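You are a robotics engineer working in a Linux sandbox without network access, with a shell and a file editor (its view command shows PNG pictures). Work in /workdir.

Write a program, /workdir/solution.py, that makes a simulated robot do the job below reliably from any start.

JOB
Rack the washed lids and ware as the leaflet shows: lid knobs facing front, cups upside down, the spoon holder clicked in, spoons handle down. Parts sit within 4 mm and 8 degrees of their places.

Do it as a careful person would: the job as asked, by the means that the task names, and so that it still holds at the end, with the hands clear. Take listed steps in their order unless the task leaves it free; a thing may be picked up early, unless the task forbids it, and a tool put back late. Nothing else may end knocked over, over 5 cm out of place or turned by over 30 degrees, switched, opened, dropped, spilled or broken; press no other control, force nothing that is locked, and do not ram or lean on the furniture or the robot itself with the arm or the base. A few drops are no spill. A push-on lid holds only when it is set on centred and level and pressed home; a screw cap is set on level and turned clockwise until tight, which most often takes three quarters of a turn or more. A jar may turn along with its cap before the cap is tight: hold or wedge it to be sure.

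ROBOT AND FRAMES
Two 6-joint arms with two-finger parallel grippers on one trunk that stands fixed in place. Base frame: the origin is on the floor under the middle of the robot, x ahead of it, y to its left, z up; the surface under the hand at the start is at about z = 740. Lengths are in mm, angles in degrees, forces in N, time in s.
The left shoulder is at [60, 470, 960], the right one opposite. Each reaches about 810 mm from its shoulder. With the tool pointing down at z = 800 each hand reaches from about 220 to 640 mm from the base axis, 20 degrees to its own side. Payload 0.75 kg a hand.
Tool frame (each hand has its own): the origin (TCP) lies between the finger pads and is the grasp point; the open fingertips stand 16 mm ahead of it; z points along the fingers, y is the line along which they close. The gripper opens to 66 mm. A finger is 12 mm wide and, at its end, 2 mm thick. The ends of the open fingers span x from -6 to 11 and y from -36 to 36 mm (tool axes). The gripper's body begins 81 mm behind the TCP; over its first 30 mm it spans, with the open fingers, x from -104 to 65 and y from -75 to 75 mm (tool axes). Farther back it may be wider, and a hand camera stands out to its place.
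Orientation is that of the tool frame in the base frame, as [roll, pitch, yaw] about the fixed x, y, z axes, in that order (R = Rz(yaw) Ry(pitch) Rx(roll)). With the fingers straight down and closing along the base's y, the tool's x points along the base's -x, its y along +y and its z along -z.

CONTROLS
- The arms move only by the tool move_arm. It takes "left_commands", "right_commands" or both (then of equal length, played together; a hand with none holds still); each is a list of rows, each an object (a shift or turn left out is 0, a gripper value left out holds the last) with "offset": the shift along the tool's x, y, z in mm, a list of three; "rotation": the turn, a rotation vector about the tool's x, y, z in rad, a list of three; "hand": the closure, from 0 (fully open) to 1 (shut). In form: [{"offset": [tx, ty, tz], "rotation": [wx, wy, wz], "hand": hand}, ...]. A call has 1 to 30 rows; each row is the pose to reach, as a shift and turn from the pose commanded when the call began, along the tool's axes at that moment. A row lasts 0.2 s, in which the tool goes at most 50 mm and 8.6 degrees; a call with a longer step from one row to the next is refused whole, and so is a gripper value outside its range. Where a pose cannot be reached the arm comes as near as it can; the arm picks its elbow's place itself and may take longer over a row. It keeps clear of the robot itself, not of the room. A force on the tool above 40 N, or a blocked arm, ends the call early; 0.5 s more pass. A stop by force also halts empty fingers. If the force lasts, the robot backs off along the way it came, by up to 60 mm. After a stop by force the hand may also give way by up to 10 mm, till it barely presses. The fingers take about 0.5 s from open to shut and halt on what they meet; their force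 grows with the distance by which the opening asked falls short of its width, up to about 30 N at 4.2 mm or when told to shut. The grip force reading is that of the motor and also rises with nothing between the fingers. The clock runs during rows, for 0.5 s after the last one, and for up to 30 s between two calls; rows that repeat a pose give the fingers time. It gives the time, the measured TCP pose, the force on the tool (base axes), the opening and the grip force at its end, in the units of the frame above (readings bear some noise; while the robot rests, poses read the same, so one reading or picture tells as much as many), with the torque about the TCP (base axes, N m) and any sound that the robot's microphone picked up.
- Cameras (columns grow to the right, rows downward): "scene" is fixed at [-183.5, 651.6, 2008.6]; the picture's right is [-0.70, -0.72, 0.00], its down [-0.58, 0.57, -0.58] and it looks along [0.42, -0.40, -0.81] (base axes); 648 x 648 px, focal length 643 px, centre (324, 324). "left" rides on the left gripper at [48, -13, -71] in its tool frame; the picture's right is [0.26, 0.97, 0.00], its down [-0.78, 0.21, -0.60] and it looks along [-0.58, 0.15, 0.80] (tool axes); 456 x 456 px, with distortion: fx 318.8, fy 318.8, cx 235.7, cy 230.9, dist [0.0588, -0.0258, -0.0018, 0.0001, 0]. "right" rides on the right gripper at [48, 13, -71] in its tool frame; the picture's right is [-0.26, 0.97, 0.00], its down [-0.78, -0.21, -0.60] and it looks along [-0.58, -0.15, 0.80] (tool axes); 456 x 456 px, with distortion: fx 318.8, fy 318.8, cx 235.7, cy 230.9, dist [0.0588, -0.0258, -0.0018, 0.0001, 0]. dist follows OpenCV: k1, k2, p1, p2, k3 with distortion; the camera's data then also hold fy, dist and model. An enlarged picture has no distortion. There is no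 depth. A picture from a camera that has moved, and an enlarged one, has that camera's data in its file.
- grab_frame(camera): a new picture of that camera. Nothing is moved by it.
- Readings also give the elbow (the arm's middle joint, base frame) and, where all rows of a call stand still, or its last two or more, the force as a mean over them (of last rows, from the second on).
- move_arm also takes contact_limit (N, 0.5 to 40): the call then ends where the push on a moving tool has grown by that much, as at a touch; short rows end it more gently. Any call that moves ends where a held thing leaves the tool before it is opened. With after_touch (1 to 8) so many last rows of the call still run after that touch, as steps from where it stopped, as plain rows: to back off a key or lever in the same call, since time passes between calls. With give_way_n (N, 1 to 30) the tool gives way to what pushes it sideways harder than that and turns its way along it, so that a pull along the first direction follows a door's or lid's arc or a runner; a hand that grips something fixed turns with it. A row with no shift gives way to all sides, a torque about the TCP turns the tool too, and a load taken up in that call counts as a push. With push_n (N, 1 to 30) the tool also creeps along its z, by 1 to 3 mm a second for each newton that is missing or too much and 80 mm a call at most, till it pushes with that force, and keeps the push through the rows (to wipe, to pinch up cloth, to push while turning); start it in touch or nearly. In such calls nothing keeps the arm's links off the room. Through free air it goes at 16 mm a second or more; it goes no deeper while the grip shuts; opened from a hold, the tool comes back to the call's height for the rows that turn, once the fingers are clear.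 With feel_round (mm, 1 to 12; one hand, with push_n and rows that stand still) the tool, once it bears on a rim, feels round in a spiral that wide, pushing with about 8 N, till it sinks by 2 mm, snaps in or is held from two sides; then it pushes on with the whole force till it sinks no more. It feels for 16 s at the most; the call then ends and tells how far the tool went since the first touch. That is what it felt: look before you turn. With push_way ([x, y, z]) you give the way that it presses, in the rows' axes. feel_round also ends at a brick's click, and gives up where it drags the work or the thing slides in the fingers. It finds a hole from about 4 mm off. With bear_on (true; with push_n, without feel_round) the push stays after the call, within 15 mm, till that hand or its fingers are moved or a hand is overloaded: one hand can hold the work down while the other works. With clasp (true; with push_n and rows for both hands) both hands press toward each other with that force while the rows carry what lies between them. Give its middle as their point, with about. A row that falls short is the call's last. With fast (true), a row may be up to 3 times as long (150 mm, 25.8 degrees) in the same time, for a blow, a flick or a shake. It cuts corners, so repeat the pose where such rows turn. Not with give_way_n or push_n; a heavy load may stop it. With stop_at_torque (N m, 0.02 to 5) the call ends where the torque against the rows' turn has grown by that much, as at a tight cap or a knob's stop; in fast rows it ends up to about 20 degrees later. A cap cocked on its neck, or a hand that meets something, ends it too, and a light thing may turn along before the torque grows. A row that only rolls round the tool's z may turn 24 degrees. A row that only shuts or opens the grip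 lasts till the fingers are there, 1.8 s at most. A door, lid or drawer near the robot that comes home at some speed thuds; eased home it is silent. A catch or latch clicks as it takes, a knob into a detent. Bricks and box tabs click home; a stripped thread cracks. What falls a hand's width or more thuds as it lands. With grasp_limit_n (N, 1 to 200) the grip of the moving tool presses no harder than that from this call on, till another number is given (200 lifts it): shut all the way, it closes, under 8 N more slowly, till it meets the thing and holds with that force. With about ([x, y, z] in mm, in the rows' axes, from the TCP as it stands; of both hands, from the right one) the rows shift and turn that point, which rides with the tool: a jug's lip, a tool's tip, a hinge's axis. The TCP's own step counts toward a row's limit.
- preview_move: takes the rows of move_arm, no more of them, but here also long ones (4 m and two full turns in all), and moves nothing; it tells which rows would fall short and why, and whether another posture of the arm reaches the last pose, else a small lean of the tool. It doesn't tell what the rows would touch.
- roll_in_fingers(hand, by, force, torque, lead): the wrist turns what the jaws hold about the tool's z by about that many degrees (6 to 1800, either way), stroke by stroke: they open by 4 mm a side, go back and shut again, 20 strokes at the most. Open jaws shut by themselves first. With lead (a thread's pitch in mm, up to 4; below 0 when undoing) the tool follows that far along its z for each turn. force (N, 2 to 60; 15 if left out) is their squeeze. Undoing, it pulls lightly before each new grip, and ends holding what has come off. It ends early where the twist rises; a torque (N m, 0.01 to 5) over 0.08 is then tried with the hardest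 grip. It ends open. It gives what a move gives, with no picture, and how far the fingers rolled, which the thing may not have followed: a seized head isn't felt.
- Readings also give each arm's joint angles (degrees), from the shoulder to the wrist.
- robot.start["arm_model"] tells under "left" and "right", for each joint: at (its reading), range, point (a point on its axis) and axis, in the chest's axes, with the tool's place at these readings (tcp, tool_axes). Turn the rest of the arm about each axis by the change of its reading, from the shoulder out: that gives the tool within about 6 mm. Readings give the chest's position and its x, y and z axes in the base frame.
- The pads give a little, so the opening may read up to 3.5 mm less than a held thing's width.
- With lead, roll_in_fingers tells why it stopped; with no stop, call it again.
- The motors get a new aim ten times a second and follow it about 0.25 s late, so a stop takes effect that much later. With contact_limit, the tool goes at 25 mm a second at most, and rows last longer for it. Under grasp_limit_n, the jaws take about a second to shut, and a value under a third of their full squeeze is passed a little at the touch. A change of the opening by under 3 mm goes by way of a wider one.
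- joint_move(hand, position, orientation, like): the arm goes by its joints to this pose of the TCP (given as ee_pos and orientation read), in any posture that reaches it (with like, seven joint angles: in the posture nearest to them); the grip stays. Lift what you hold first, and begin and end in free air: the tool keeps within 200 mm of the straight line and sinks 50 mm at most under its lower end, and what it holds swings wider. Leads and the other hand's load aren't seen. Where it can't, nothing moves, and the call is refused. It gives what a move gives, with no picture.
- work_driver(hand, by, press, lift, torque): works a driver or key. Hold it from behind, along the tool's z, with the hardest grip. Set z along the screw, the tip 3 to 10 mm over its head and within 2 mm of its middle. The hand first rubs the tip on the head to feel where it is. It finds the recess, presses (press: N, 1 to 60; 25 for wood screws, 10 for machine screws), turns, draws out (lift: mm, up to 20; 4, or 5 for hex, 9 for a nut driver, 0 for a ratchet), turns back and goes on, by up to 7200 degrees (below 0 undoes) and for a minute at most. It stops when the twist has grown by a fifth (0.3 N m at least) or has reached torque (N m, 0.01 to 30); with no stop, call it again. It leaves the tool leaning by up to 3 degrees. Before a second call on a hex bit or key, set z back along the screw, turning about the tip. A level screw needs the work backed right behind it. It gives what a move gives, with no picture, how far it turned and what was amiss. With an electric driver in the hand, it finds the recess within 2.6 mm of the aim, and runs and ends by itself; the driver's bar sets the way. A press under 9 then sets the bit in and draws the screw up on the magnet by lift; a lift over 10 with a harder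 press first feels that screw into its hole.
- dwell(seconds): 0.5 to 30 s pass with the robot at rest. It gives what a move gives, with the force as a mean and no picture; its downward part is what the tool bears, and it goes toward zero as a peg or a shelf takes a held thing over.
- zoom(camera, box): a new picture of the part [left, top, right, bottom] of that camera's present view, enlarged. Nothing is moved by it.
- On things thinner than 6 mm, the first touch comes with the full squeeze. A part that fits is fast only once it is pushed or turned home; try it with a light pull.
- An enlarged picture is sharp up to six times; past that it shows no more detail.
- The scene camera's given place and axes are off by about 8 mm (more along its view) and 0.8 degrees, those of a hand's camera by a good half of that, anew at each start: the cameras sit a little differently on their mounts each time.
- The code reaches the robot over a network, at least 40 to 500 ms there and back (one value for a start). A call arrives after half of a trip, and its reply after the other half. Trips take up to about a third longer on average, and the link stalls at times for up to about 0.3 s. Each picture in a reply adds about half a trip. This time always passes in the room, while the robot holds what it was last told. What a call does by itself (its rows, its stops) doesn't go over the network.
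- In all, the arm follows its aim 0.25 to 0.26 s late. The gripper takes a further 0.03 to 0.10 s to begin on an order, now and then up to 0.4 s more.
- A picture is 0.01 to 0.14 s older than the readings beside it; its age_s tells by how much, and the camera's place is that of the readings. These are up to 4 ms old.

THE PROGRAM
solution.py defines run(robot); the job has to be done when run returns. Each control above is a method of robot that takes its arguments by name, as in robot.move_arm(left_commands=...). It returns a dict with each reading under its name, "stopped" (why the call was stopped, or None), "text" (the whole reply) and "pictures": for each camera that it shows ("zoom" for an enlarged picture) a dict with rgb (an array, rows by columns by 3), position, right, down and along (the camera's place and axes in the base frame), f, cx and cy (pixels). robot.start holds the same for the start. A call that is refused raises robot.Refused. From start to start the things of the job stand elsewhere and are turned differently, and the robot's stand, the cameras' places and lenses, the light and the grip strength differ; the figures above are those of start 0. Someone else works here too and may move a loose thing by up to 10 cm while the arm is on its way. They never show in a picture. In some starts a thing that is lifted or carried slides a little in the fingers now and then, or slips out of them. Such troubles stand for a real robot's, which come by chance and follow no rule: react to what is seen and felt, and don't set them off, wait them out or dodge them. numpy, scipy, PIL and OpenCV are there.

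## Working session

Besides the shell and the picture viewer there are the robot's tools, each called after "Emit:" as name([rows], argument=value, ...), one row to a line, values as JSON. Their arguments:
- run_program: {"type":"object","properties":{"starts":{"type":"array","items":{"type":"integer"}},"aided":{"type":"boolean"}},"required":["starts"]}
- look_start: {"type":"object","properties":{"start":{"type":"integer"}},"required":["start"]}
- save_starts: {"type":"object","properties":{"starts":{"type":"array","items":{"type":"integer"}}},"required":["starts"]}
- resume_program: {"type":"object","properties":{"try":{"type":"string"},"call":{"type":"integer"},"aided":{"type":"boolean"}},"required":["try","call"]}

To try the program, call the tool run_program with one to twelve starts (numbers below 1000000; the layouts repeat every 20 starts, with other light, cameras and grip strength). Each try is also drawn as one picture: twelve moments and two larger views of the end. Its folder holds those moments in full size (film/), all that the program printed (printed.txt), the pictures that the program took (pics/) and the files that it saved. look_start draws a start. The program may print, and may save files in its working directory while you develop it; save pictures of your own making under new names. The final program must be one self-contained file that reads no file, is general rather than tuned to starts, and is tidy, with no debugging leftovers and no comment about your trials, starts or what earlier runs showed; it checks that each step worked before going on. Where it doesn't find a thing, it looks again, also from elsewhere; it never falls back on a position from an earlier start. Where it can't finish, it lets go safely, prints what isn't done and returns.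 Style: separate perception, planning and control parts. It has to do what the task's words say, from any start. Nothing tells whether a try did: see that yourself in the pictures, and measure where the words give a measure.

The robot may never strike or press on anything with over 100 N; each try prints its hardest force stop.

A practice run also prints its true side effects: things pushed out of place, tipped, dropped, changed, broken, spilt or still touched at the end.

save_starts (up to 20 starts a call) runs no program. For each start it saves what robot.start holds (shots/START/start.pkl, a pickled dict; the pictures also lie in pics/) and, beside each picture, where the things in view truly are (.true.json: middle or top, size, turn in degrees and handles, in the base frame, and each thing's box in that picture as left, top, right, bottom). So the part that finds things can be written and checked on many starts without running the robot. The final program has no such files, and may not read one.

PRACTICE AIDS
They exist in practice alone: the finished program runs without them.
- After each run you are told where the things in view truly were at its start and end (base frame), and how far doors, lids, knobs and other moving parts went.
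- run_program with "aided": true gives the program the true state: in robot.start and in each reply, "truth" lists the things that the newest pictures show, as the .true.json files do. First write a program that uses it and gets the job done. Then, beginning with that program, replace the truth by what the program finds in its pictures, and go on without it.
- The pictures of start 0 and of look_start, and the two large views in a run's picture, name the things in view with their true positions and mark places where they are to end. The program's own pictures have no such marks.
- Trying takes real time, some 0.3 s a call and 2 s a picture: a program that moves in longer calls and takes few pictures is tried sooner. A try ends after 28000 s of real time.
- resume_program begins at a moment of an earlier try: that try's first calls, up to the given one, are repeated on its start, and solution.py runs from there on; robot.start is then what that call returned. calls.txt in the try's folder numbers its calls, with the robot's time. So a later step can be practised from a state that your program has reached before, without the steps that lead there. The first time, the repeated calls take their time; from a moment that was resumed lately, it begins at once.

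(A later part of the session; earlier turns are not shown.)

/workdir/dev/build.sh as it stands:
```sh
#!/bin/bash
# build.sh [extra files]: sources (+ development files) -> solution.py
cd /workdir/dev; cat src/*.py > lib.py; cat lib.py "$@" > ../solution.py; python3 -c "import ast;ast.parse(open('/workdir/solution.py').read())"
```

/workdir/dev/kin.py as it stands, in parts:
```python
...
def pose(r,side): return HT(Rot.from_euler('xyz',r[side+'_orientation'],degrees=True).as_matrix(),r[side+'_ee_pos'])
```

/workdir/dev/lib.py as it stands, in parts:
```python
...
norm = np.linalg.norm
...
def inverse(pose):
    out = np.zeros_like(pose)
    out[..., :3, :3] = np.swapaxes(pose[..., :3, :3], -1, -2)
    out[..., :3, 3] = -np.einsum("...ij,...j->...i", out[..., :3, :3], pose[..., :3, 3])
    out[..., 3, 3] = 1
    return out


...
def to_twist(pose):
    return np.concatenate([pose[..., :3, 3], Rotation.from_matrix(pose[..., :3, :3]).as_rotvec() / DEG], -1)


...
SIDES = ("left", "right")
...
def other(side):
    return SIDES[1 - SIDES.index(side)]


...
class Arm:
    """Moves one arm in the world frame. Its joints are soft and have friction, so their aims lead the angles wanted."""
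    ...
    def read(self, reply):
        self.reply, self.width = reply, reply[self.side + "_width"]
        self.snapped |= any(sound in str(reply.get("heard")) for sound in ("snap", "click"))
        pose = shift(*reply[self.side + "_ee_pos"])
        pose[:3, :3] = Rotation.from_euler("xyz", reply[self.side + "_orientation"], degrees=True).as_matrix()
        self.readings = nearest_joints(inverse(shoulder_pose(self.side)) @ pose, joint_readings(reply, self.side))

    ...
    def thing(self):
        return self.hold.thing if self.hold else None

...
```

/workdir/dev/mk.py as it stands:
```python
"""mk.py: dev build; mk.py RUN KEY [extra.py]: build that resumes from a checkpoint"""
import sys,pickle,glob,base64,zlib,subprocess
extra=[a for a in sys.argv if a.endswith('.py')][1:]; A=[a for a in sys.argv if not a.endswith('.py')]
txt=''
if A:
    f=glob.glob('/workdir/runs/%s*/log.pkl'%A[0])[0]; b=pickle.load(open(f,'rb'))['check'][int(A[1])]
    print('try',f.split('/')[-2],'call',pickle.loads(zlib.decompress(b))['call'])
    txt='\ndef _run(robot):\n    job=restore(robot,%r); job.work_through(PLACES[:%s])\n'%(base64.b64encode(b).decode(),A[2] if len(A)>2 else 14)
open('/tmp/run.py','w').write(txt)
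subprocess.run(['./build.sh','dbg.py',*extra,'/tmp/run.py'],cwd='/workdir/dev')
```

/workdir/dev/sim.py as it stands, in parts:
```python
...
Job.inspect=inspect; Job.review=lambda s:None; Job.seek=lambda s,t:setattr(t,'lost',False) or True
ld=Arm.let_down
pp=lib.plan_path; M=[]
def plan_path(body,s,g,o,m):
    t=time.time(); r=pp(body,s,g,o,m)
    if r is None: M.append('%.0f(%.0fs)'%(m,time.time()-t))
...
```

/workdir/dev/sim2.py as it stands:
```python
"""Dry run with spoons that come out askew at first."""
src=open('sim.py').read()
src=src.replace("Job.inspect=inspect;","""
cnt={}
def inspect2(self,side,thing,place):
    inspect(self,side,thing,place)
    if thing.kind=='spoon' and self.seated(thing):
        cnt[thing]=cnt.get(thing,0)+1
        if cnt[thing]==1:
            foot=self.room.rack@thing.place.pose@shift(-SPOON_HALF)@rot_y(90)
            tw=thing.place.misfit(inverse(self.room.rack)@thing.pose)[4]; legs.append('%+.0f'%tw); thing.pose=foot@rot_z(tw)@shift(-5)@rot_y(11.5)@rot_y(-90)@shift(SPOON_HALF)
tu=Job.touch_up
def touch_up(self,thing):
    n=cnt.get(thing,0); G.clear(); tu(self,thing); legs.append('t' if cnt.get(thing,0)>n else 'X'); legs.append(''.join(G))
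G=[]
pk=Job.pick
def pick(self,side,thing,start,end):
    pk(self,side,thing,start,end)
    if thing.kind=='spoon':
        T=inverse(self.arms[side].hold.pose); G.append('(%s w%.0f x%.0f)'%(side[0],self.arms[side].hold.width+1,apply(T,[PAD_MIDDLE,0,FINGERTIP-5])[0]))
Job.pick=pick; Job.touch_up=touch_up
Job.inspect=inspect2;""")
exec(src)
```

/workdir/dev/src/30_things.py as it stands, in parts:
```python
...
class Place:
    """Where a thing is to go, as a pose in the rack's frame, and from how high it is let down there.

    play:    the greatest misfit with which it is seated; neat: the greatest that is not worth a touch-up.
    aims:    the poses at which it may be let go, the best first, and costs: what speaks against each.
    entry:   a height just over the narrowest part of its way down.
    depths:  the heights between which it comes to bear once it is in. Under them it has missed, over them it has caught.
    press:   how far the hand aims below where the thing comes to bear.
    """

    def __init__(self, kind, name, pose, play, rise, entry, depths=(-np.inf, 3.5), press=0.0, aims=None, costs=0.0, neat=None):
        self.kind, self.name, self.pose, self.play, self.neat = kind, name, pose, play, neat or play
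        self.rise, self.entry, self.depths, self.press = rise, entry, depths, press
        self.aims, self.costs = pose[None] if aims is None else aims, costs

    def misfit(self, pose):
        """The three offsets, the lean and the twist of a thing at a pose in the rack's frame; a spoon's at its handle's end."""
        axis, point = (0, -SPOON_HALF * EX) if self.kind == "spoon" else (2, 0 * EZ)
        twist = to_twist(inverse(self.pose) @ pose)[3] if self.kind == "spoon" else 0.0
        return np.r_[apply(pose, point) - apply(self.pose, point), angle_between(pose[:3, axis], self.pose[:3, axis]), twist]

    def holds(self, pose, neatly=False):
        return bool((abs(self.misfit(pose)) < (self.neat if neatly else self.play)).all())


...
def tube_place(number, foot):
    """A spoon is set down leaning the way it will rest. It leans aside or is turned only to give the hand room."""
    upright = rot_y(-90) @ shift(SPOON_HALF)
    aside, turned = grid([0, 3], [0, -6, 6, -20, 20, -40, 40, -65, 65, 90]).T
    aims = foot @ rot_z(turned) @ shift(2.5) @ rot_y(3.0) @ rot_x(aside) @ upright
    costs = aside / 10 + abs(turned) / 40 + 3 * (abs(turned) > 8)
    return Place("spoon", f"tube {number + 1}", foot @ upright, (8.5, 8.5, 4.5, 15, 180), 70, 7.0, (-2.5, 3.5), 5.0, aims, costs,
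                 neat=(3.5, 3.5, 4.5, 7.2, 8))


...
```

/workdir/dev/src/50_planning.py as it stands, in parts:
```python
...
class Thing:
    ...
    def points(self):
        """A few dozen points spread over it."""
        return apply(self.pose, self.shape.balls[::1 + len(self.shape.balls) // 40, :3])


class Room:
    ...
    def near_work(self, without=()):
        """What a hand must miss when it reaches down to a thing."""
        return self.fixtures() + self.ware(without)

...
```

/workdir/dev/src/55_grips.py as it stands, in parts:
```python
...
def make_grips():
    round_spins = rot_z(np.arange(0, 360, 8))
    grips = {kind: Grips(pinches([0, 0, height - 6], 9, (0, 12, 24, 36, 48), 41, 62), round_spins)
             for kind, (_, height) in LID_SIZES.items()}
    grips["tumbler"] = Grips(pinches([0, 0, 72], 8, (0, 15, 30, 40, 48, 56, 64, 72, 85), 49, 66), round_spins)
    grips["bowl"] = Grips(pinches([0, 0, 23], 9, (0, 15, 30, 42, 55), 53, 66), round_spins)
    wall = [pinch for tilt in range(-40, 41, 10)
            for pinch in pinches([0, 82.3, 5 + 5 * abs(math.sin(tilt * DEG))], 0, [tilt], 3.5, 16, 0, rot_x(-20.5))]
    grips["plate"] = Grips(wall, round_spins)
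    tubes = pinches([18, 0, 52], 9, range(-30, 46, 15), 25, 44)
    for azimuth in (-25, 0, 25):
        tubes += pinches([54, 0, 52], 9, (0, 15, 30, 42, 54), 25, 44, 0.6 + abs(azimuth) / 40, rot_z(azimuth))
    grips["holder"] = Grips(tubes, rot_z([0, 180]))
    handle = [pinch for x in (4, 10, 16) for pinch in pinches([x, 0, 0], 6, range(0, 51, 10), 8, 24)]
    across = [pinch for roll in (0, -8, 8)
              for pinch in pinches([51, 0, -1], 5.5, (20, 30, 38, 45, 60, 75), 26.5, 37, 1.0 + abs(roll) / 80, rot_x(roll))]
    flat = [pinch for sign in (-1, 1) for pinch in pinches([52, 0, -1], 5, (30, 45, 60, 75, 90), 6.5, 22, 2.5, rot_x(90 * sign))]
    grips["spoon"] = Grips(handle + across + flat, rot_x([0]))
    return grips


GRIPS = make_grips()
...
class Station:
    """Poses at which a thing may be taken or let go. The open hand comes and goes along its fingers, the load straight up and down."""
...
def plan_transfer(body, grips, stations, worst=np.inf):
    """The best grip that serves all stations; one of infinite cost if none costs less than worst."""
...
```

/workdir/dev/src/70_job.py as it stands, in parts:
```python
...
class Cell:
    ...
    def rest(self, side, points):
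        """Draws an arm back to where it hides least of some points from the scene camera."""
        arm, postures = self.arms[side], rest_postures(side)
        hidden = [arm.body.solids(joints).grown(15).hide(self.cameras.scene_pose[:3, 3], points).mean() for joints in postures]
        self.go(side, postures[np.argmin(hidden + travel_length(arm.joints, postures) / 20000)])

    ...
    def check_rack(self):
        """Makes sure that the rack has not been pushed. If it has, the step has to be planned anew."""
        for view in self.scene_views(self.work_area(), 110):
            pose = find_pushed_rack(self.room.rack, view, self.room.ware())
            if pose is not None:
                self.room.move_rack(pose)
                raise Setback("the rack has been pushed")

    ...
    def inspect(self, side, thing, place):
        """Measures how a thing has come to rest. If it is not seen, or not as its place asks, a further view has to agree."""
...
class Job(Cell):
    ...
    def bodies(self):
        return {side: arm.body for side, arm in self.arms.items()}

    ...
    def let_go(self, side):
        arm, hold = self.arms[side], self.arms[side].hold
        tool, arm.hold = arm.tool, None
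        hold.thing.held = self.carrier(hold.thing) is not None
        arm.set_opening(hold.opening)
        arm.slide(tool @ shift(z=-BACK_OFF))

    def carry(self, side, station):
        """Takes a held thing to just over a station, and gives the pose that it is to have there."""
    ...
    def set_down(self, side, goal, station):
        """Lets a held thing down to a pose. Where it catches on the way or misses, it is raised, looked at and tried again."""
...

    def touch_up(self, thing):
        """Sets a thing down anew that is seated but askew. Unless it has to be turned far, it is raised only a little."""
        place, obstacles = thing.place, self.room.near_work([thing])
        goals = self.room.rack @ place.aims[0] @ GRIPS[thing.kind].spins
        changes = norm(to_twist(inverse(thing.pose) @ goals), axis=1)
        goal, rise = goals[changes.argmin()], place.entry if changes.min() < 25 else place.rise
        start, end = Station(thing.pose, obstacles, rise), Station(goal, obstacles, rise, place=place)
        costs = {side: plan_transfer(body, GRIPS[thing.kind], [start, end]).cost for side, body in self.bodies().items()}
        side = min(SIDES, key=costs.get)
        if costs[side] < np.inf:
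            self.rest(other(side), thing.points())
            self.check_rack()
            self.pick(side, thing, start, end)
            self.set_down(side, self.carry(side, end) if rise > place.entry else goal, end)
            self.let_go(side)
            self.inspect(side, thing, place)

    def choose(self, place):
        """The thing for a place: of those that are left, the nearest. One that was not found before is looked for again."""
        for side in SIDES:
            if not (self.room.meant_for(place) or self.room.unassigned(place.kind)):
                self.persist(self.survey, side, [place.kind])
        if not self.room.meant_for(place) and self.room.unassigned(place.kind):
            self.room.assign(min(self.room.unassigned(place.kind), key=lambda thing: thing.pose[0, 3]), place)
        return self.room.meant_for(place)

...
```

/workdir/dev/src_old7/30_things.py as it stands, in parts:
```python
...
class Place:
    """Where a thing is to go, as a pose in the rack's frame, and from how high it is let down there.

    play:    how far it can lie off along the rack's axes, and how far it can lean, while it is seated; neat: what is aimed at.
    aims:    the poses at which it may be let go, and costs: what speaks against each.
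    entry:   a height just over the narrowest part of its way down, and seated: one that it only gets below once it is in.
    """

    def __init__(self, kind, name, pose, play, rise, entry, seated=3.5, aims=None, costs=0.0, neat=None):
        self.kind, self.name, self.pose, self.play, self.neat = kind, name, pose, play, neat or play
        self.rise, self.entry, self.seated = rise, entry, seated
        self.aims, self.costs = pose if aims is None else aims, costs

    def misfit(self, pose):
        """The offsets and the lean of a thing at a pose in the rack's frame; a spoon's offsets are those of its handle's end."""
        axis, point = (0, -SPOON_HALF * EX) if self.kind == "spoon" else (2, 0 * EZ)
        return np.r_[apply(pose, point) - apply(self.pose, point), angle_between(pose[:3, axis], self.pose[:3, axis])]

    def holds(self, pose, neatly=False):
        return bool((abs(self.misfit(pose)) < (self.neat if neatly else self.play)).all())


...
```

```bash
cd /workdir/dev; pkill -f sim2.py; sleep 1; pkill -f sim2.py; kill -- -$(cat /tmp/bash_jobs.1000/1776f2fb4b42/pid) 2>/dev/null; sleep 1; pkill -f sim2.py; python3 - <<'E'
s=open('sim.py').read()
s=s.replace("ld=Arm.let_down\n","ld=Arm.let_down\nbd=Arm.bed\nArm.bed=lambda self,*a:max(bd(self,*a),-1.0)\n")
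open('sim.py','w').write(s)
E
ps aux | grep -c sim2; (for n in 0 2 4 6 8 10 12 14 16 18; do python3 sim2.py $n | tail -1; done > /tmp/s_a.txt 2>&1 &) ; for n in 1 3 5 7 9 11 13 15 17 19; do python3 sim2.py $n | tail -1; done > /tmp/s_b.txt 2>&1; sleep 20; cat /tmp/s_a.txt /tmp/s_b.txt | cut -c1-330
```

```text
1
0 14 pl:R la:L me:L sm:L ho:R sp:R+0t(r w26 x51) sp:R-0t(r w8 x10) sp:R-0t(r w8 x10) sp:R-0t(r w8 x10) tu:L tu:L tu:L bo:R bo:R | rows 3974 pics 204 cpu 24
2 14 pl:R^L la:L me:L sm:L ho:R sp:R+6t(r w26 x51) sp:R+6t(r w8 x10) sp:R-0t(r w8 x10) sp:R-0t(r w8 x10) tu:L.R tu:L.R tu:L bo:R bo:R | rows 4474 pics 228 cpu 29
4 14 pl:R la:L me:L sm:L 28(2s) ho:R sp:R+0t(r w26 x51) sp:R-0t(r w8 x16) sp:R-0t(r w8 x10) sp:R-0t(r w8 x10) tu:L.R tu:L.R tu:L bo:R bo:R | rows 4396 pics 226 cpu 35
6 14 pl:R la:L me:L sm:L ho:R sp:R+0t(r w26 x51) sp:R-0t(r w8 x16) sp:R+0t(r w8 x10) sp:R-0t(r w8 x10) tu:L tu:L tu:L bo:R bo:R | rows 3924 pics 202 cpu 30
8 14 pl:R la:L me:L sm:L 28(2s) ho:R sp:R-0t(r w26 x51) sp:R-0t(r w8 x16) sp:R-0t(r w8 x10) sp:R-0t(r w8 x10) tu:L.R tu:L.R tu:L bo:R bo:R | rows 4571 pics 228 cpu 36
10 14 pl:R la:L me:L sm:L ho:R sp:R+0t(r w26 x51) sp:R-0t(r w8 x16) sp:R-0t(r w8 x10) sp:R-0t(r w8 x10) tu:L tu:L.R tu:L bo:R bo:R | rows 4330 pics 216 cpu 27
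12 14 pl:R la:L me:L sm:L ho:R sp:R+0t(r w26 x51) sp:R-0t(r w8 x16) sp:R-0t(r w8 x10) sp:R-0t(r w8 x10) tu:L tu:L.R tu:L bo:R bo:R | rows 4263 pics 217 cpu 23
14 14 pl:R la:L me:L sm:L ho:R sp:R-0t(r w26 x51) sp:R-0t(r w8 x16) sp:R-0t(r w8 x10) sp:R-0t(r w8 x10) tu:L.R tu:L.R tu:L bo:R bo:R | rows 4315 pics 225 cpu 30
16 14 pl:R la:L me:L sm:L ho:R sp:R+0t(r w26 x51) sp:R-0t(r w8 x16) sp:R-0t(r w8 x10) sp:R-0t(r w8 x10) tu:L.R tu:L.R tu:L.R bo:R bo:R | rows 4613 pics 237 cpu 22
18 14 pl:R la:L me:L sm:L 28(2s) ho:R sp:R-0t(r w26 x51) sp:R-0t(r w8 x10) sp:R-0t(r w8 x10) sp:R-6t(r w8 x4) tu:L.R tu:L.R tu:L.R bo:R bo:R | rows 4481 pics 239 cpu 21
1 14 pl:R la:L me:L sm:L 28(2s) ho:R sp:R+0t(r w26 x51) sp:R-0t(r w8 x16) sp:R+0t(r w8 x10) sp:R+0t(r w8 x10) tu:L.R tu:L.R tu:L bo:R bo:R | rows 4388 pics 234 cpu 27
3 14 pl:R la:L me:L sm:L ho:R sp:R-0t(r w26 x51) sp:R-0t(r w8 x16) sp:R+0t(r w8 x10) sp:R-0t(r w8 x10) tu:L.R tu:L.R tu:L.R bo:R bo:R | rows 4784 pics 232 cpu 24
5 14 pl:R la:L me:L sm:L ho:R sp:R+0t(r w26 x51) sp:R-0t(r w8 x16) sp:R-0t(r w8 x10) sp:R-0t(r w8 x10) tu:L.R tu:L.R tu:L bo:R bo:R | rows 4369 pics 224 cpu 26
7 14 pl:R la:L me:L sm:L ho:R sp:R+0t(r w26 x51) sp:R+6t(r w8 x10) sp:R-0t(r w8 x10) sp:R-0t(r w8 x10) tu:L.R tu:L.R tu:L bo:R bo:R | rows 4558 pics 224 cpu 40
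9 14 pl:R^L la:L me:L sm:L 28(3s) ho:R sp:R+6XXXX sp:R+6t(r w26 x51) sp:R-0t(r w8 x10) sp:R-0t(r w8 x10) tu:L tu:L.R tu:L bo:R bo:R | rows 4369 pics 212 cpu 32
11 14 pl:R la:L me:L sm:L ho:R sp:R+0t(r w26 x51) sp:R-0t(r w8 x16) sp:R-0t(r w8 x10) sp:R-0t(r w8 x10) tu:L.R tu:L.R tu:L.R bo:R bo:R | rows 5026 pics 232 cpu 29
13 14 pl:R la:L me:L sm:L ho:R sp:R+0t(r w26 x51) sp:R-0t(r w8 x16) sp:R-0t(r w8 x10) sp:R+0t(r w8 x10) tu:L.R tu:L.R tu:L.R bo:R bo:R | rows 4435 pics 227 cpu 21
15 14 pl:R la:L me:R sm:L ho:R sp:R+0t(r w26 x51) sp:R-0t(r w8 x10) sp:R-6t(r w8 x4) sp:R-6t(r w8 x3) tu:L.R tu:L.R tu:L.R bo:R bo:R | rows 4879 pics 245 cpu 20
17 14 pl:R la:L me:L sm:L ho:R sp:R+0t(r w26 x51) sp:R-0t(r w8 x10) sp:R-0t(r w8 x10) sp:R-0t(r w8 x10) tu:L tu:L tu:L bo:R bo:R | rows 4154 pics 204 cpu 25
19 14 pl:R la:L me:L sm:L ho:R sp:R+0t(r w26 x51) sp:R+0t(r w8 x16) sp:R-0t(r w8 x10) sp:R+0t(r w8 x10) tu:L.R tu:L.R tu:L.R bo:R bo:R | rows 4391 pics 240 cpu 18
```

```bash
cd /workdir/dev; sed -i 's/for roll in (0, -8, 8)/for roll in (0, -8, 8, -14, 14)/; s/1.0 + abs(roll) \/ 80/1.0 + (roll \/ 20) ** 2/' src/55_grips.py; ./build.sh; (for n in 2 7 15; do python3 sim2.py $n | tail -1; done > /tmp/s_a.txt 2>&1 &) ; for n in 9 18 0; do python3 sim2.py $n | tail -1; done > /tmp/s_b.txt 2>&1; sleep 15; cat /tmp/s_a.txt /tmp/s_b.txt | cut -c1-330
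```

```text
2 14 pl:R^L la:L me:L sm:L ho:R sp:R+6t(r w26 x51) sp:R+6t(r w8 x10) sp:R-0t(r w8 x10) sp:R-0t(r w8 x10) tu:L.R tu:L.R tu:L bo:R bo:R | rows 4482 pics 228 cpu 28
7 14 pl:R la:L me:L sm:L ho:R sp:R+0t(r w26 x51) sp:R+6t(r w8 x10) sp:R-0t(r w8 x10) sp:R-0t(r w8 x10) tu:L.R tu:L.R tu:L bo:R bo:R | rows 4560 pics 224 cpu 29
15 14 pl:R la:L me:R sm:L ho:R sp:R+0t(r w26 x51) sp:R-0t(r w8 x10) sp:R-6t(r w8 x4) sp:R-6t(r w8 x3) tu:L.R tu:L.R tu:L.R bo:R bo:R | rows 4879 pics 245 cpu 21
9 14 pl:R^L la:L me:L sm:L 28(3s) ho:R sp:R+6t(r w26 x51) sp:R+6XXXX sp:R-0t(r w8 x16) sp:R-0t(r w8 x10) tu:L tu:L.R tu:L bo:R bo:R | rows 4329 pics 212 cpu 24
18 14 pl:R la:L me:L sm:L 28(2s) ho:R sp:R-0t(r w26 x51) sp:R-0t(r w8 x10) sp:R-0t(r w8 x10) sp:R-6t(r w8 x4) tu:L.R tu:L.R tu:L.R bo:R bo:R | rows 4482 pics 240 cpu 23
0 14 pl:R la:L me:L sm:L ho:R sp:R+0t(r w26 x51) sp:R-0t(r w8 x10) sp:R-0t(r w8 x10) sp:R-0t(r w8 x10) tu:L tu:L tu:L bo:R bo:R | rows 3972 pics 204 cpu 26
```

```bash
cd /workdir/dev; sed -i 's/for roll in (0, -8, 8, -14, 14)/for roll in (0, -8, 8)/' src/55_grips.py; python3 - <<'E'
def sub(f,a,b):
    s=open(f).read(); assert s.count(a)==1,(f,a,s.count(a)); open(f,'w').write(s.replace(a,b))
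sub('src/30_things.py','[0, -6, 6, -20,','[0, -3, 3, -6, 6, -20,')
sub('src/30_things.py','costs = aside / 10 + abs(turned) / 40 + 3 * (abs(turned) > 8)','costs = aside / 10 + abs(turned) / 40 + np.minimum((turned / 8) ** 2, 3)')
E
./build.sh; (for n in 2 7 15; do python3 sim2.py $n | tail -1; done > /tmp/s_a.txt 2>&1 &) ; for n in 9 18 0; do python3 sim2.py $n | tail -1; done > /tmp/s_b.txt 2>&1; sleep 15; cat /tmp/s_a.txt /tmp/s_b.txt | cut -c1-330
```

```text
2 14 pl:R^L la:L me:L sm:L ho:R sp:R+3XXXX sp:R+3t(r w8 x16) sp:R-0t(r w8 x10) sp:R-0t(r w8 x10) tu:L.R tu:L.R tu:L bo:R bo:R | rows 4377 pics 221 cpu 27
7 14 pl:R la:L me:L sm:L ho:R sp:R+0t(r w26 x51) sp:R+0t(r w8 x10) sp:R-0t(r w8 x10) sp:R-0t(r w8 x10) tu:L.R tu:L.R tu:L bo:R bo:R | rows 4544 pics 225 cpu 29
15 14 pl:R la:L me:R sm:L ho:R sp:R+0t(r w26 x51) sp:R-0t(r w8 x10) sp:R-3t(r w8 x4) sp:R-3t(r w8 x3) tu:L.R tu:L.R tu:L.R bo:R bo:R | rows 4883 pics 245 cpu 22
9 14 pl:R^L la:L me:L sm:L 28(2s) ho:R sp:R+3XXXX sp:R+3t(r w26 x51) sp:R-0t(r w8 x10) sp:R-0t(r w8 x10) tu:L tu:L.R tu:L bo:R bo:R | rows 4370 pics 212 cpu 23
18 14 pl:R la:L me:L sm:L 28(2s) ho:R sp:R-0t(r w26 x51) sp:R-0t(r w8 x10) sp:R-0t(r w8 x10) sp:R+0t(r w8 x10) tu:L.R tu:L.R tu:L.R bo:R bo:R | rows 4469 pics 240 cpu 22
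0 14 pl:R la:L me:L sm:L ho:R sp:R+0t(r w26 x51) sp:R-0t(r w8 x10) sp:R-0t(r w8 x10) sp:R-0t(r w8 x10) tu:L tu:L tu:L bo:R bo:R | rows 3974 pics 204 cpu 26
```

```bash
cd /workdir/dev; python3 - <<'E'
def sub(f,a,b):
    s=open(f).read(); assert s.count(a)==1,(f,a,s.count(a)); open(f,'w').write(s.replace(a,b))
s=open('src/70_job.py').read()
a=s.index('    def touch_up(self, thing):'); b=s.index('    def choose(self, place):')
s=s[:a]+'''    def touch_up(self, thing):
        """Sets a thing down anew that is seated but askew, if a hand has the room for that."""
        side, start, end = plan_touch_up(self.bodies(), self.room, thing)
        if side:
            self.rest(other(side), thing.points())
            self.check_rack()
            self.pick(side, thing, start, end)
            self.set_down(side, self.carry(side, end) if end.rise > end.place.entry else end.poses[0], end)
            self.let_go(side)
            self.inspect(side, thing, end.place)

'''+s[b:]
open('src/70_job.py','w').write(s)
open('src/55_grips.py','a').write('''

def plan_touch_up(bodies, room, thing):
    """The arm that can straighten a seated thing, and the two stations. Unless it has to be turned far, it is raised only a little."""
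    place, grips, obstacles = thing.place, GRIPS[thing.kind], room.near_work([thing])
    for aim in place.neat_aims():
        goals = room.rack @ aim @ grips.spins
        changes = norm(to_twist(inverse(thing.pose) @ goals), axis=1)
        rise = place.entry if changes.min() < 25 else place.rise
        stations = Station(thing.pose, obstacles, rise), Station(goals[changes.argmin()], obstacles, rise, place=place)
        costs = {side: plan_transfer(body, grips, stations).cost for side, body in bodies.items()}
        if min(costs.values()) < np.inf:
            return min(SIDES, key=costs.get), *stations
    return None, None, None
''')
sub('src/30_things.py','''        self.aims, self.costs = pose[None] if aims is None else aims, costs
''','''        self.aims, self.costs = pose[None] if aims is None else aims, np.atleast_1d(costs)

    def neat_aims(self):
        return [self.aims[index] for index in np.argsort(self.costs) if self.costs[index] < 0.8]
''')
sub('src/30_things.py','the poses at which it may be let go, the best first, and costs','the poses at which it may be let go, and costs')
E
./build.sh; (for n in 2 7 ; do python3 sim2.py $n | tail -1; done > /tmp/s_a.txt 2>&1 &) ; for n in 9 18; do python3 sim2.py $n | tail -1; done > /tmp/s_b.txt 2>&1; sleep 15; cat /tmp/s_a.txt /tmp/s_b.txt | cut -c1-330; cat src/50_planning.py
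```

```text
2 14 pl:R^L la:L me:L sm:L ho:R sp:R+3XXXX sp:R+3t(r w8 x16) sp:R-0t(r w8 x10) sp:R-0t(r w8 x10) tu:L.R tu:L.R tu:L bo:R bo:R | rows 4377 pics 221 cpu 27
7 14 pl:R la:L me:L sm:L ho:R sp:R+0t(r w26 x51) sp:R+0t(r w8 x10) sp:R-0t(r w8 x10) sp:R-0t(r w8 x10) tu:L.R tu:L.R tu:L bo:R bo:R | rows 4544 pics 225 cpu 29
9 14 pl:R^L la:L me:L sm:L 28(2s) ho:R sp:R+3XXXX sp:R+3t(r w26 x51) sp:R-0t(r w8 x10) sp:R-0t(r w8 x10) tu:L tu:L.R tu:L bo:R bo:R | rows 4370 pics 212 cpu 23
18 14 pl:R la:L me:L sm:L 28(2s) ho:R sp:R-0t(r w26 x51) sp:R-0t(r w8 x10) sp:R-0t(r w8 x10) sp:R+0t(r w8 x10) tu:L.R tu:L.R tu:L.R bo:R bo:R | rows 4469 pics 240 cpu 23


# ======================================================================================================================
# Planning
# ======================================================================================================================

ROBOT_TABLE = Solids.box([-260, -620, 50], [178, 620, 96])
TRAY_RIMS = Solids.box([-500, -1500, -100], [1500, 1500, 15])
UNSEEN_THINGS = Solids.box([-500, -1500, -100], [1500, 1500, 110])
BEHIND_RACK = Solids.box([0, -225, 0], [20, 225, 310]).moved(shift(168) @ rot_y(23)) + Solids.box([345, -1500, 0], [500, 1500, 900]) \
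    + Solids.box([-500, -1200, 0], [500, -980, 900])
CLOTHS = Solids.box([-180, 600, 0], [300, 900, 60])
JOINT_LEVERS = np.array([10.0, 10.0, 7.0, 3.5, 4.0, 2.5])  # about how far a degree moves the hand
PLAN_LOW, PLAN_HIGH = np.array([-120.0, -70, 22, -160, 11, -165]), np.array([120.0, 68, 150, 160, 114, 165])
PLAN_SLACK = np.array([8.0, 1.5, 5, 8, 5, 4])  # how far a correction may go beyond these


class Thing:
    """A piece of ware: where it was last seen, whether it is held or lost, and the place in the rack that it is meant for."""

    def __init__(self, kind, pose):
        self.kind, self.shape, self.pose = kind, SHAPES[kind], pose
        self.first_pose, self.place = pose, None
        self.held, self.lost, self.snapped = False, False, False

    def points(self):
        """A few dozen points spread over it."""
        return apply(self.pose, self.shape.balls[::1 + len(self.shape.balls) // 40, :3])


class Room:
    """What is known to stand round the robot."""

    def __init__(self):
        self.rack = self.site = None  # where the rack stands, and where it stood at first
        self.things, self.surveyed = [], False
        self.level_patches = []  # middle and radius of each patch that a wide thing has lain on

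    def missing(self, kind):
        return WARE[kind] - sum(thing.kind == kind for thing in self.things)

    def unassigned(self, kind):
        return [thing for thing in self.things if thing.kind == kind and not thing.place]

    def meant_for(self, place):
        return next((thing for thing in self.things if thing.place is place), None)

    def assign(self, thing, place):
        thing.place = place
        if thing.kind in LID_SIZES:
            self.level_patches.append((thing.pose[:3, 3].copy(), LID_SIZES[thing.kind][0]))

    def loose_near(self, thing):
        """The things round one that are still waiting for their turn."""
        return [t for t in self.things if not t.place and norm(t.pose[:3, 3] - thing.pose[:3, 3]) < 260]

    def ware(self, without=()):
        return Solids.join(t.shape.solids.moved(t.pose) for t in self.things if not (t.held or t in without))

    def fixtures(self):
        if self.rack is None:
            return ROBOT_TABLE + BEHIND_RACK.moved(shift(440)).only([True, True, False])
        return ROBOT_TABLE + RACK.solids.moved(self.rack) + BEHIND_RACK.moved(self.site)

    def near_work(self, without=()):
        """What a hand must miss when it reaches down to a thing."""
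        return self.fixtures() + self.ware(without)

    def on_the_way(self, without=()):
        """What a hand must miss on its way from one place to the next."""
        if not self.surveyed:
            return self.fixtures() + UNSEEN_THINGS
        return self.fixtures() + self.ware(without) + TRAY_RIMS + CLOTHS.moved(self.site)

    def in_rack(self, points):
        return (abs(apply(inverse(self.rack), points)[..., :2]) < [145, 185]).all(-1)

    def move_rack(self, pose):
        """Takes note that the rack has been pushed, and with it all that stands in it."""
        for thing in self.things:
            if not thing.held and self.in_rack(thing.pose[:3, 3]):
                thing.pose = pose @ inverse(self.rack) @ thing.pose
        self.rack = pose

    def relief(self, spots, thing):
        """The height of what lies at some spots on the counter, but for one thing."""
        points, eye = np.c_[spots, np.zeros(len(spots))], np.r_[spots.mean(0), 1e5]
        solids = self.near_work([thing])
        tops = np.concatenate([eye[2] * (1 - solids.free_share(eye, part)) for part in np.array_split(points, 1 + len(points) // 2000)])
        return np.maximum(tops, np.where(self.in_rack(points), RACK_FLOOR, TRAY / 2))

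    def ground(self, thing):
        """The height of the surface that a thing rests on: the rack's floor, a tray or the counter."""
        balls = move_balls(thing.pose, thing.shape.balls)
        if self.in_rack(thing.pose[:3, 3]):
            return RACK_FLOOR
        return TRAY if (balls[:, 2] - balls[:, 3]).min() > TRAY / 2 else 0.0

    def free_spots(self, thing):
        """Poses at which a thing can be stood for a while: where it was found, where a wide thing has lain, or in the rack."""
        radius = (norm(thing.shape.balls[:, :2], axis=1) + thing.shape.balls[:, 3]).max()
        spots = [middle + way * (size - radius) for middle, size in self.level_patches if size > radius for way in circle(8)]
        if thing.kind in CUP_SIZES:
            spots += list(apply(self.rack, [(x, y, RACK_FLOOR) for x, y in [(-28, -30), (-28, -53)] + SHORT_PEGS]))
        poses = [thing.first_pose] + [shift(*spot) @ rot_z(heading(thing.first_pose)) for spot in spots if thing.kind != "spoon"]
        obstacles = self.ware([thing])
        return [pose for pose in poses if obstacles.gap(move_balls(pose, thing.shape.balls)) > 5]


class Body:
    """An arm's bulk in the world, with its fingers at one opening and perhaps a load: a shape and its pose in the tool frame."""

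    def __init__(self, side, shoulder, opening, load=None):
        self.side, self.shoulder, self.opening, self.load = side, shoulder, opening, load
        loads = [move_balls(load[1], load[0].balls)] if load else []
        self.front = np.vstack([finger_balls(opening)] + loads)
        self.hand = hand_balls(side) + [0, 0, 0, 3]

    def holding(self, opening, load=None):
        return Body(self.side, self.shoulder, opening, load)

    def tool(self, joints):
        return self.shoulder @ tool_pose(joints)

    def solve(self, tools, loosely=False):
        """The joints for tool poses; NaN where they are out of range."""
        joints, slack = solve_joints(inverse(self.shoulder) @ tools)[..., 0, :], PLAN_SLACK * loosely
        return np.where(((joints > PLAN_LOW - slack) & (joints < PLAN_HIGH + slack)).all(-1, keepdims=True), joints, np.nan)

    def line(self, start, end, step=8.0):
        """The joints along the straight way between two tool poses."""
        twist = to_twist(inverse(start) @ end)
        count = math.ceil(max(norm(twist[:3]), 3 * norm(twist[3:]), 1e-3) / step)
        return self.solve(between(start, end, np.linspace(0, 1, count + 1)), loosely=True)

    def limbs(self, links):
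        base = self.shoulder[:3, 3]
        return [(base - 130 * EZ, base + 30 * EZ, 70)] + limb_ends(links)

    def solids(self, joints, with_load=True):
        links = self.shoulder @ link_poses(joints)
        parts = [Solids.rod(*limb) for limb in self.limbs(links)] + [hand_solids(self.opening).moved(links[6])]
        return Solids.join(parts + ([self.load[0].solids.moved(links[6] @ self.load[1])] if self.load and with_load else []))

    def gap(self, joints, obstacles):
        """The least distance from the obstacles and from the arm itself."""
        links = self.shoulder @ link_poses(joints)
        limbs = self.limbs(links)
        front, hand = move_balls(links[6], self.front), move_balls(links[6], self.hand)
        arm = np.vstack([ball_chain(a, b, r + 4, r + 4, 2 + int(norm(b - a) / 45)) for a, b, r in limbs[2:]])
        own = Solids.join(Solids.rod(*limb) for limb in limbs[:4])
        return min(obstacles.gap(front, 40), obstacles.gap(hand, 40), obstacles.gap(arm, 40), TRAY_RIMS.gap(hand, 40),
                   own.gap(np.vstack([front, hand[self.hand[:, 2] > -140]]), 40) + 6)

    def least_gap(self, path, obstacles, enough=-np.inf):
        """The least gap along a path; the search ends at once when it falls to enough."""
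        least = -np.inf if np.isnan(path).any() else np.inf
        for joints in path:
            if least <= enough:
                break
            least = min(least, self.gap(joints, obstacles))
        return least

    def free(self, start, end, obstacles, margin, end_margins):
        """Whether the straight join of two postures keeps a margin, which may be smaller towards either end."""
        length, done = travel_length(start, end), 0.0
        while done < length:
            gap = self.gap(start + (end - start) * done / length, obstacles)
            wanted = min(margin, end_margins[0] + 0.12 * max(done - 20, 0), end_margins[1] + 0.12 * max(length - done - 20, 0))
            if gap < wanted:
                return False
            done += max(gap - wanted / 2, 5.0)
        return True

    def is_low(self, joints):
        """Whether the fingers or their load are as low as the ware on the counter."""
        return move_balls(self.tool(joints), self.front)[:, 2].min() < 105


def travel_length(start, end):
    return norm((end - start) * JOINT_LEVERS, axis=-1)


def strain(joints):
    """How near a posture comes to the ends of the joints' ranges: 0 when well inside, NaN when outside."""
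    room = np.minimum(joints - PLAN_LOW, PLAN_HIGH - joints)
    return (np.maximum(1 - room / [18, 8, 18, 18, 14, 18], 0) ** 2).sum(-1)


def plan_path(body, start, goal, obstacles, margin):
    """Postures from start to goal whose straight joins keep clear of the obstacles and rather high up, or None."""
    ends = {k: body.gap(joints, obstacles) - 1.5 for k, joints in enumerate((start, goal))}
    if not (body.is_low(start) or body.is_low(goal)) and body.free(start, goal, obstacles, margin, ends):
        return [start, goal]
    random = np.random.default_rng(0)
    nodes = [start, goal]
    for joints, height, back in itertools.product((start, goal, (start + goal) / 2), (30, 80, 150, 220), (0, 60)):
        nodes.append(body.solve(shift(z=height) @ body.tool(joints) @ shift(z=-back)))
    for spread in (0, 12, 25, 40):
        around = between_joints(start, goal, random.uniform(size=30 if spread else 0)) + [0, -spread / 2, 0, 0, 0, 0]
        nodes += list(np.clip(around + random.normal(size=around.shape) * spread, PLAN_LOW, PLAN_HIGH))
        nodes = nodes[:2] + [n for n in nodes[2:] if not np.isnan(n).any() and body.gap(n, obstacles) > margin]
        low = np.array([body.is_low(node) for node in nodes], float)
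        lengths = travel_length(np.array(nodes)[:, None], np.array(nodes)) * (1 + low + low[:, None]) + 60
        checked = set()
        for _ in range(150):
            before = csgraph.dijkstra(lengths, indices=1, return_predecessors=True)[1]
            if before[0] < 0:
                break
            route = [0]
            while route[-1] != 1:
                route.append(before[route[-1]])
            for i, j in set(zip(route, route[1:])) - checked:
                if not body.free(nodes[i], nodes[j], obstacles, margin, [ends.get(k, margin) for k in (i, j)]):
                    lengths[i, j] = lengths[j, i] = np.inf
                    break
                checked.add((i, j))
            else:
                return [nodes[i] for i in route]
    return None


def between_joints(start, end, shares):
    return start + np.multiply.outer(shares, end - start)


def viewpoints(body, target, distances, elevations, rolls=(0,)):
    """Postures in which the hand's camera sees a point between the open fingers, and where the camera then is."""
    mount = camera_mount(body.side)
    sight = frame(mount[:3, 3], [-0.48, -0.13 * MIRROR[body.side], 0.87], EX)
    azimuth, elevation, roll, distance = grid(range(-180, 180, 15), elevations, rolls, distances).T
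    eyes = shift(*target) @ rot_z(azimuth) @ rot_y(90 + elevation) @ rot_z(roll)
    eyes[:, :3, 3] -= distance[:, None] * eyes[:, :3, 2]
    joints = body.solve(eyes @ inverse(sight))
    reached = ~np.isnan(joints[:, 0])
    return joints[reached], eyes[reached, :3, 3]


def clearest_view(body, lens, postures, costs, points, screens, obstacles, margin):
    """The index of the free posture for which its cost and the share of the points that it does not see are least."""
    least, best = np.inf, None
    for index in np.argsort(costs)[:250]:
        if costs[index] >= least:
            break
        tool = body.tool(postures[index])
        camera = Camera(lens, tool @ camera_mount(body.side), hand_solids(body.opening).moved(tool))
        cost = costs[index] + 3 * (1 - camera.sees(points, screens).mean())
        if cost < least and body.gap(postures[index], obstacles) >= margin:
            least, best = cost, index
    return best


def above(tool, ground):
    """A tool pose, raised as far as is needed to keep the fingertips out of the ground."""
    corners = apply(tool, grid([-2.5, 7.5], [0], [FINGERTIP]))
    return shift(z=max(ground - corners[:, 2].min(), 0)) @ tool


def lowest_points(points):
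    """Of the points of a thing that is let down, those that go in first."""
    return points[points[:, 2] < points[:, 2].min() + 12]


def steps_down(start, end):
    return np.linspace(start, end, math.ceil((start - end) / 9) + 2)[1:]


def rest_postures(side):
    """Postures with the hand drawn in and high up."""
    return np.array([[waist * MIRROR[side], lean, 112, 0, 92, 0] for waist in (0, -25, 25, -50, -75) for lean in (-38, -52)], float)


def telling_postures(calibration, side, postures, now):
    """The postures in the order of how much a sight of the rack from them would tell, less a little for the way there."""
    noise = np.array([0.6] * 3 + [0.1] * 3)
    slopes = np.array([calibration.slopes(side, joints - calibration.offsets(side)) for joints in postures]) / noise[:, None]
    gains = np.linalg.slogdet(np.eye(6) + slopes @ calibration.covariance @ np.swapaxes(slopes, 1, 2))[1]
    return np.argsort(travel_length(now, postures) / 2500 - gains / gains.max() * 2)
```

```bash
cd /workdir/dev; sed -i 's/for roll in (0, -8, 8)/for roll in (0, -8, 8, -14, 14)/' src/55_grips.py; ./build.sh; (for n in 2 7 ; do python3 sim2.py $n | tail -1; done > /tmp/s_a.txt 2>&1 &) ; for n in 9 18; do python3 sim2.py $n | tail -1; done > /tmp/s_b.txt 2>&1; sleep 10; cat /tmp/s_a.txt /tmp/s_b.txt | cut -c1-330
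```

```text
2 14 pl:R^L la:L me:L sm:L ho:R sp:R+0t(r w26 x51) sp:R+3t(r w8 x10) sp:R-0t(r w8 x10) sp:R-0t(r w8 x10) tu:L.R tu:L.R tu:L bo:R bo:R | rows 4487 pics 228 cpu 29
9 14 pl:R^L la:L me:L sm:L 28(3s) ho:R sp:R+0XXXX sp:R+3t(r w8 x16) sp:R-0t(r w8 x10) sp:R-0t(r w8 x10) tu:L tu:L.R tu:L bo:R bo:R | rows 4282 pics 214 cpu 24
18 14 pl:R la:L me:L sm:L 28(2s) ho:R sp:R-0t(r w26 x51) sp:R-0t(r w8 x10) sp:R-0t(r w8 x10) sp:R+0t(r w8 x10) tu:L.R tu:L.R tu:L.R bo:R bo:R | rows 4469 pics 240 cpu 23
```

```bash
cd /workdir/dev; cp -r src src_old9; python3 mk.py; wc -l ../solution.py
```

```text
2461 ../solution.py
```

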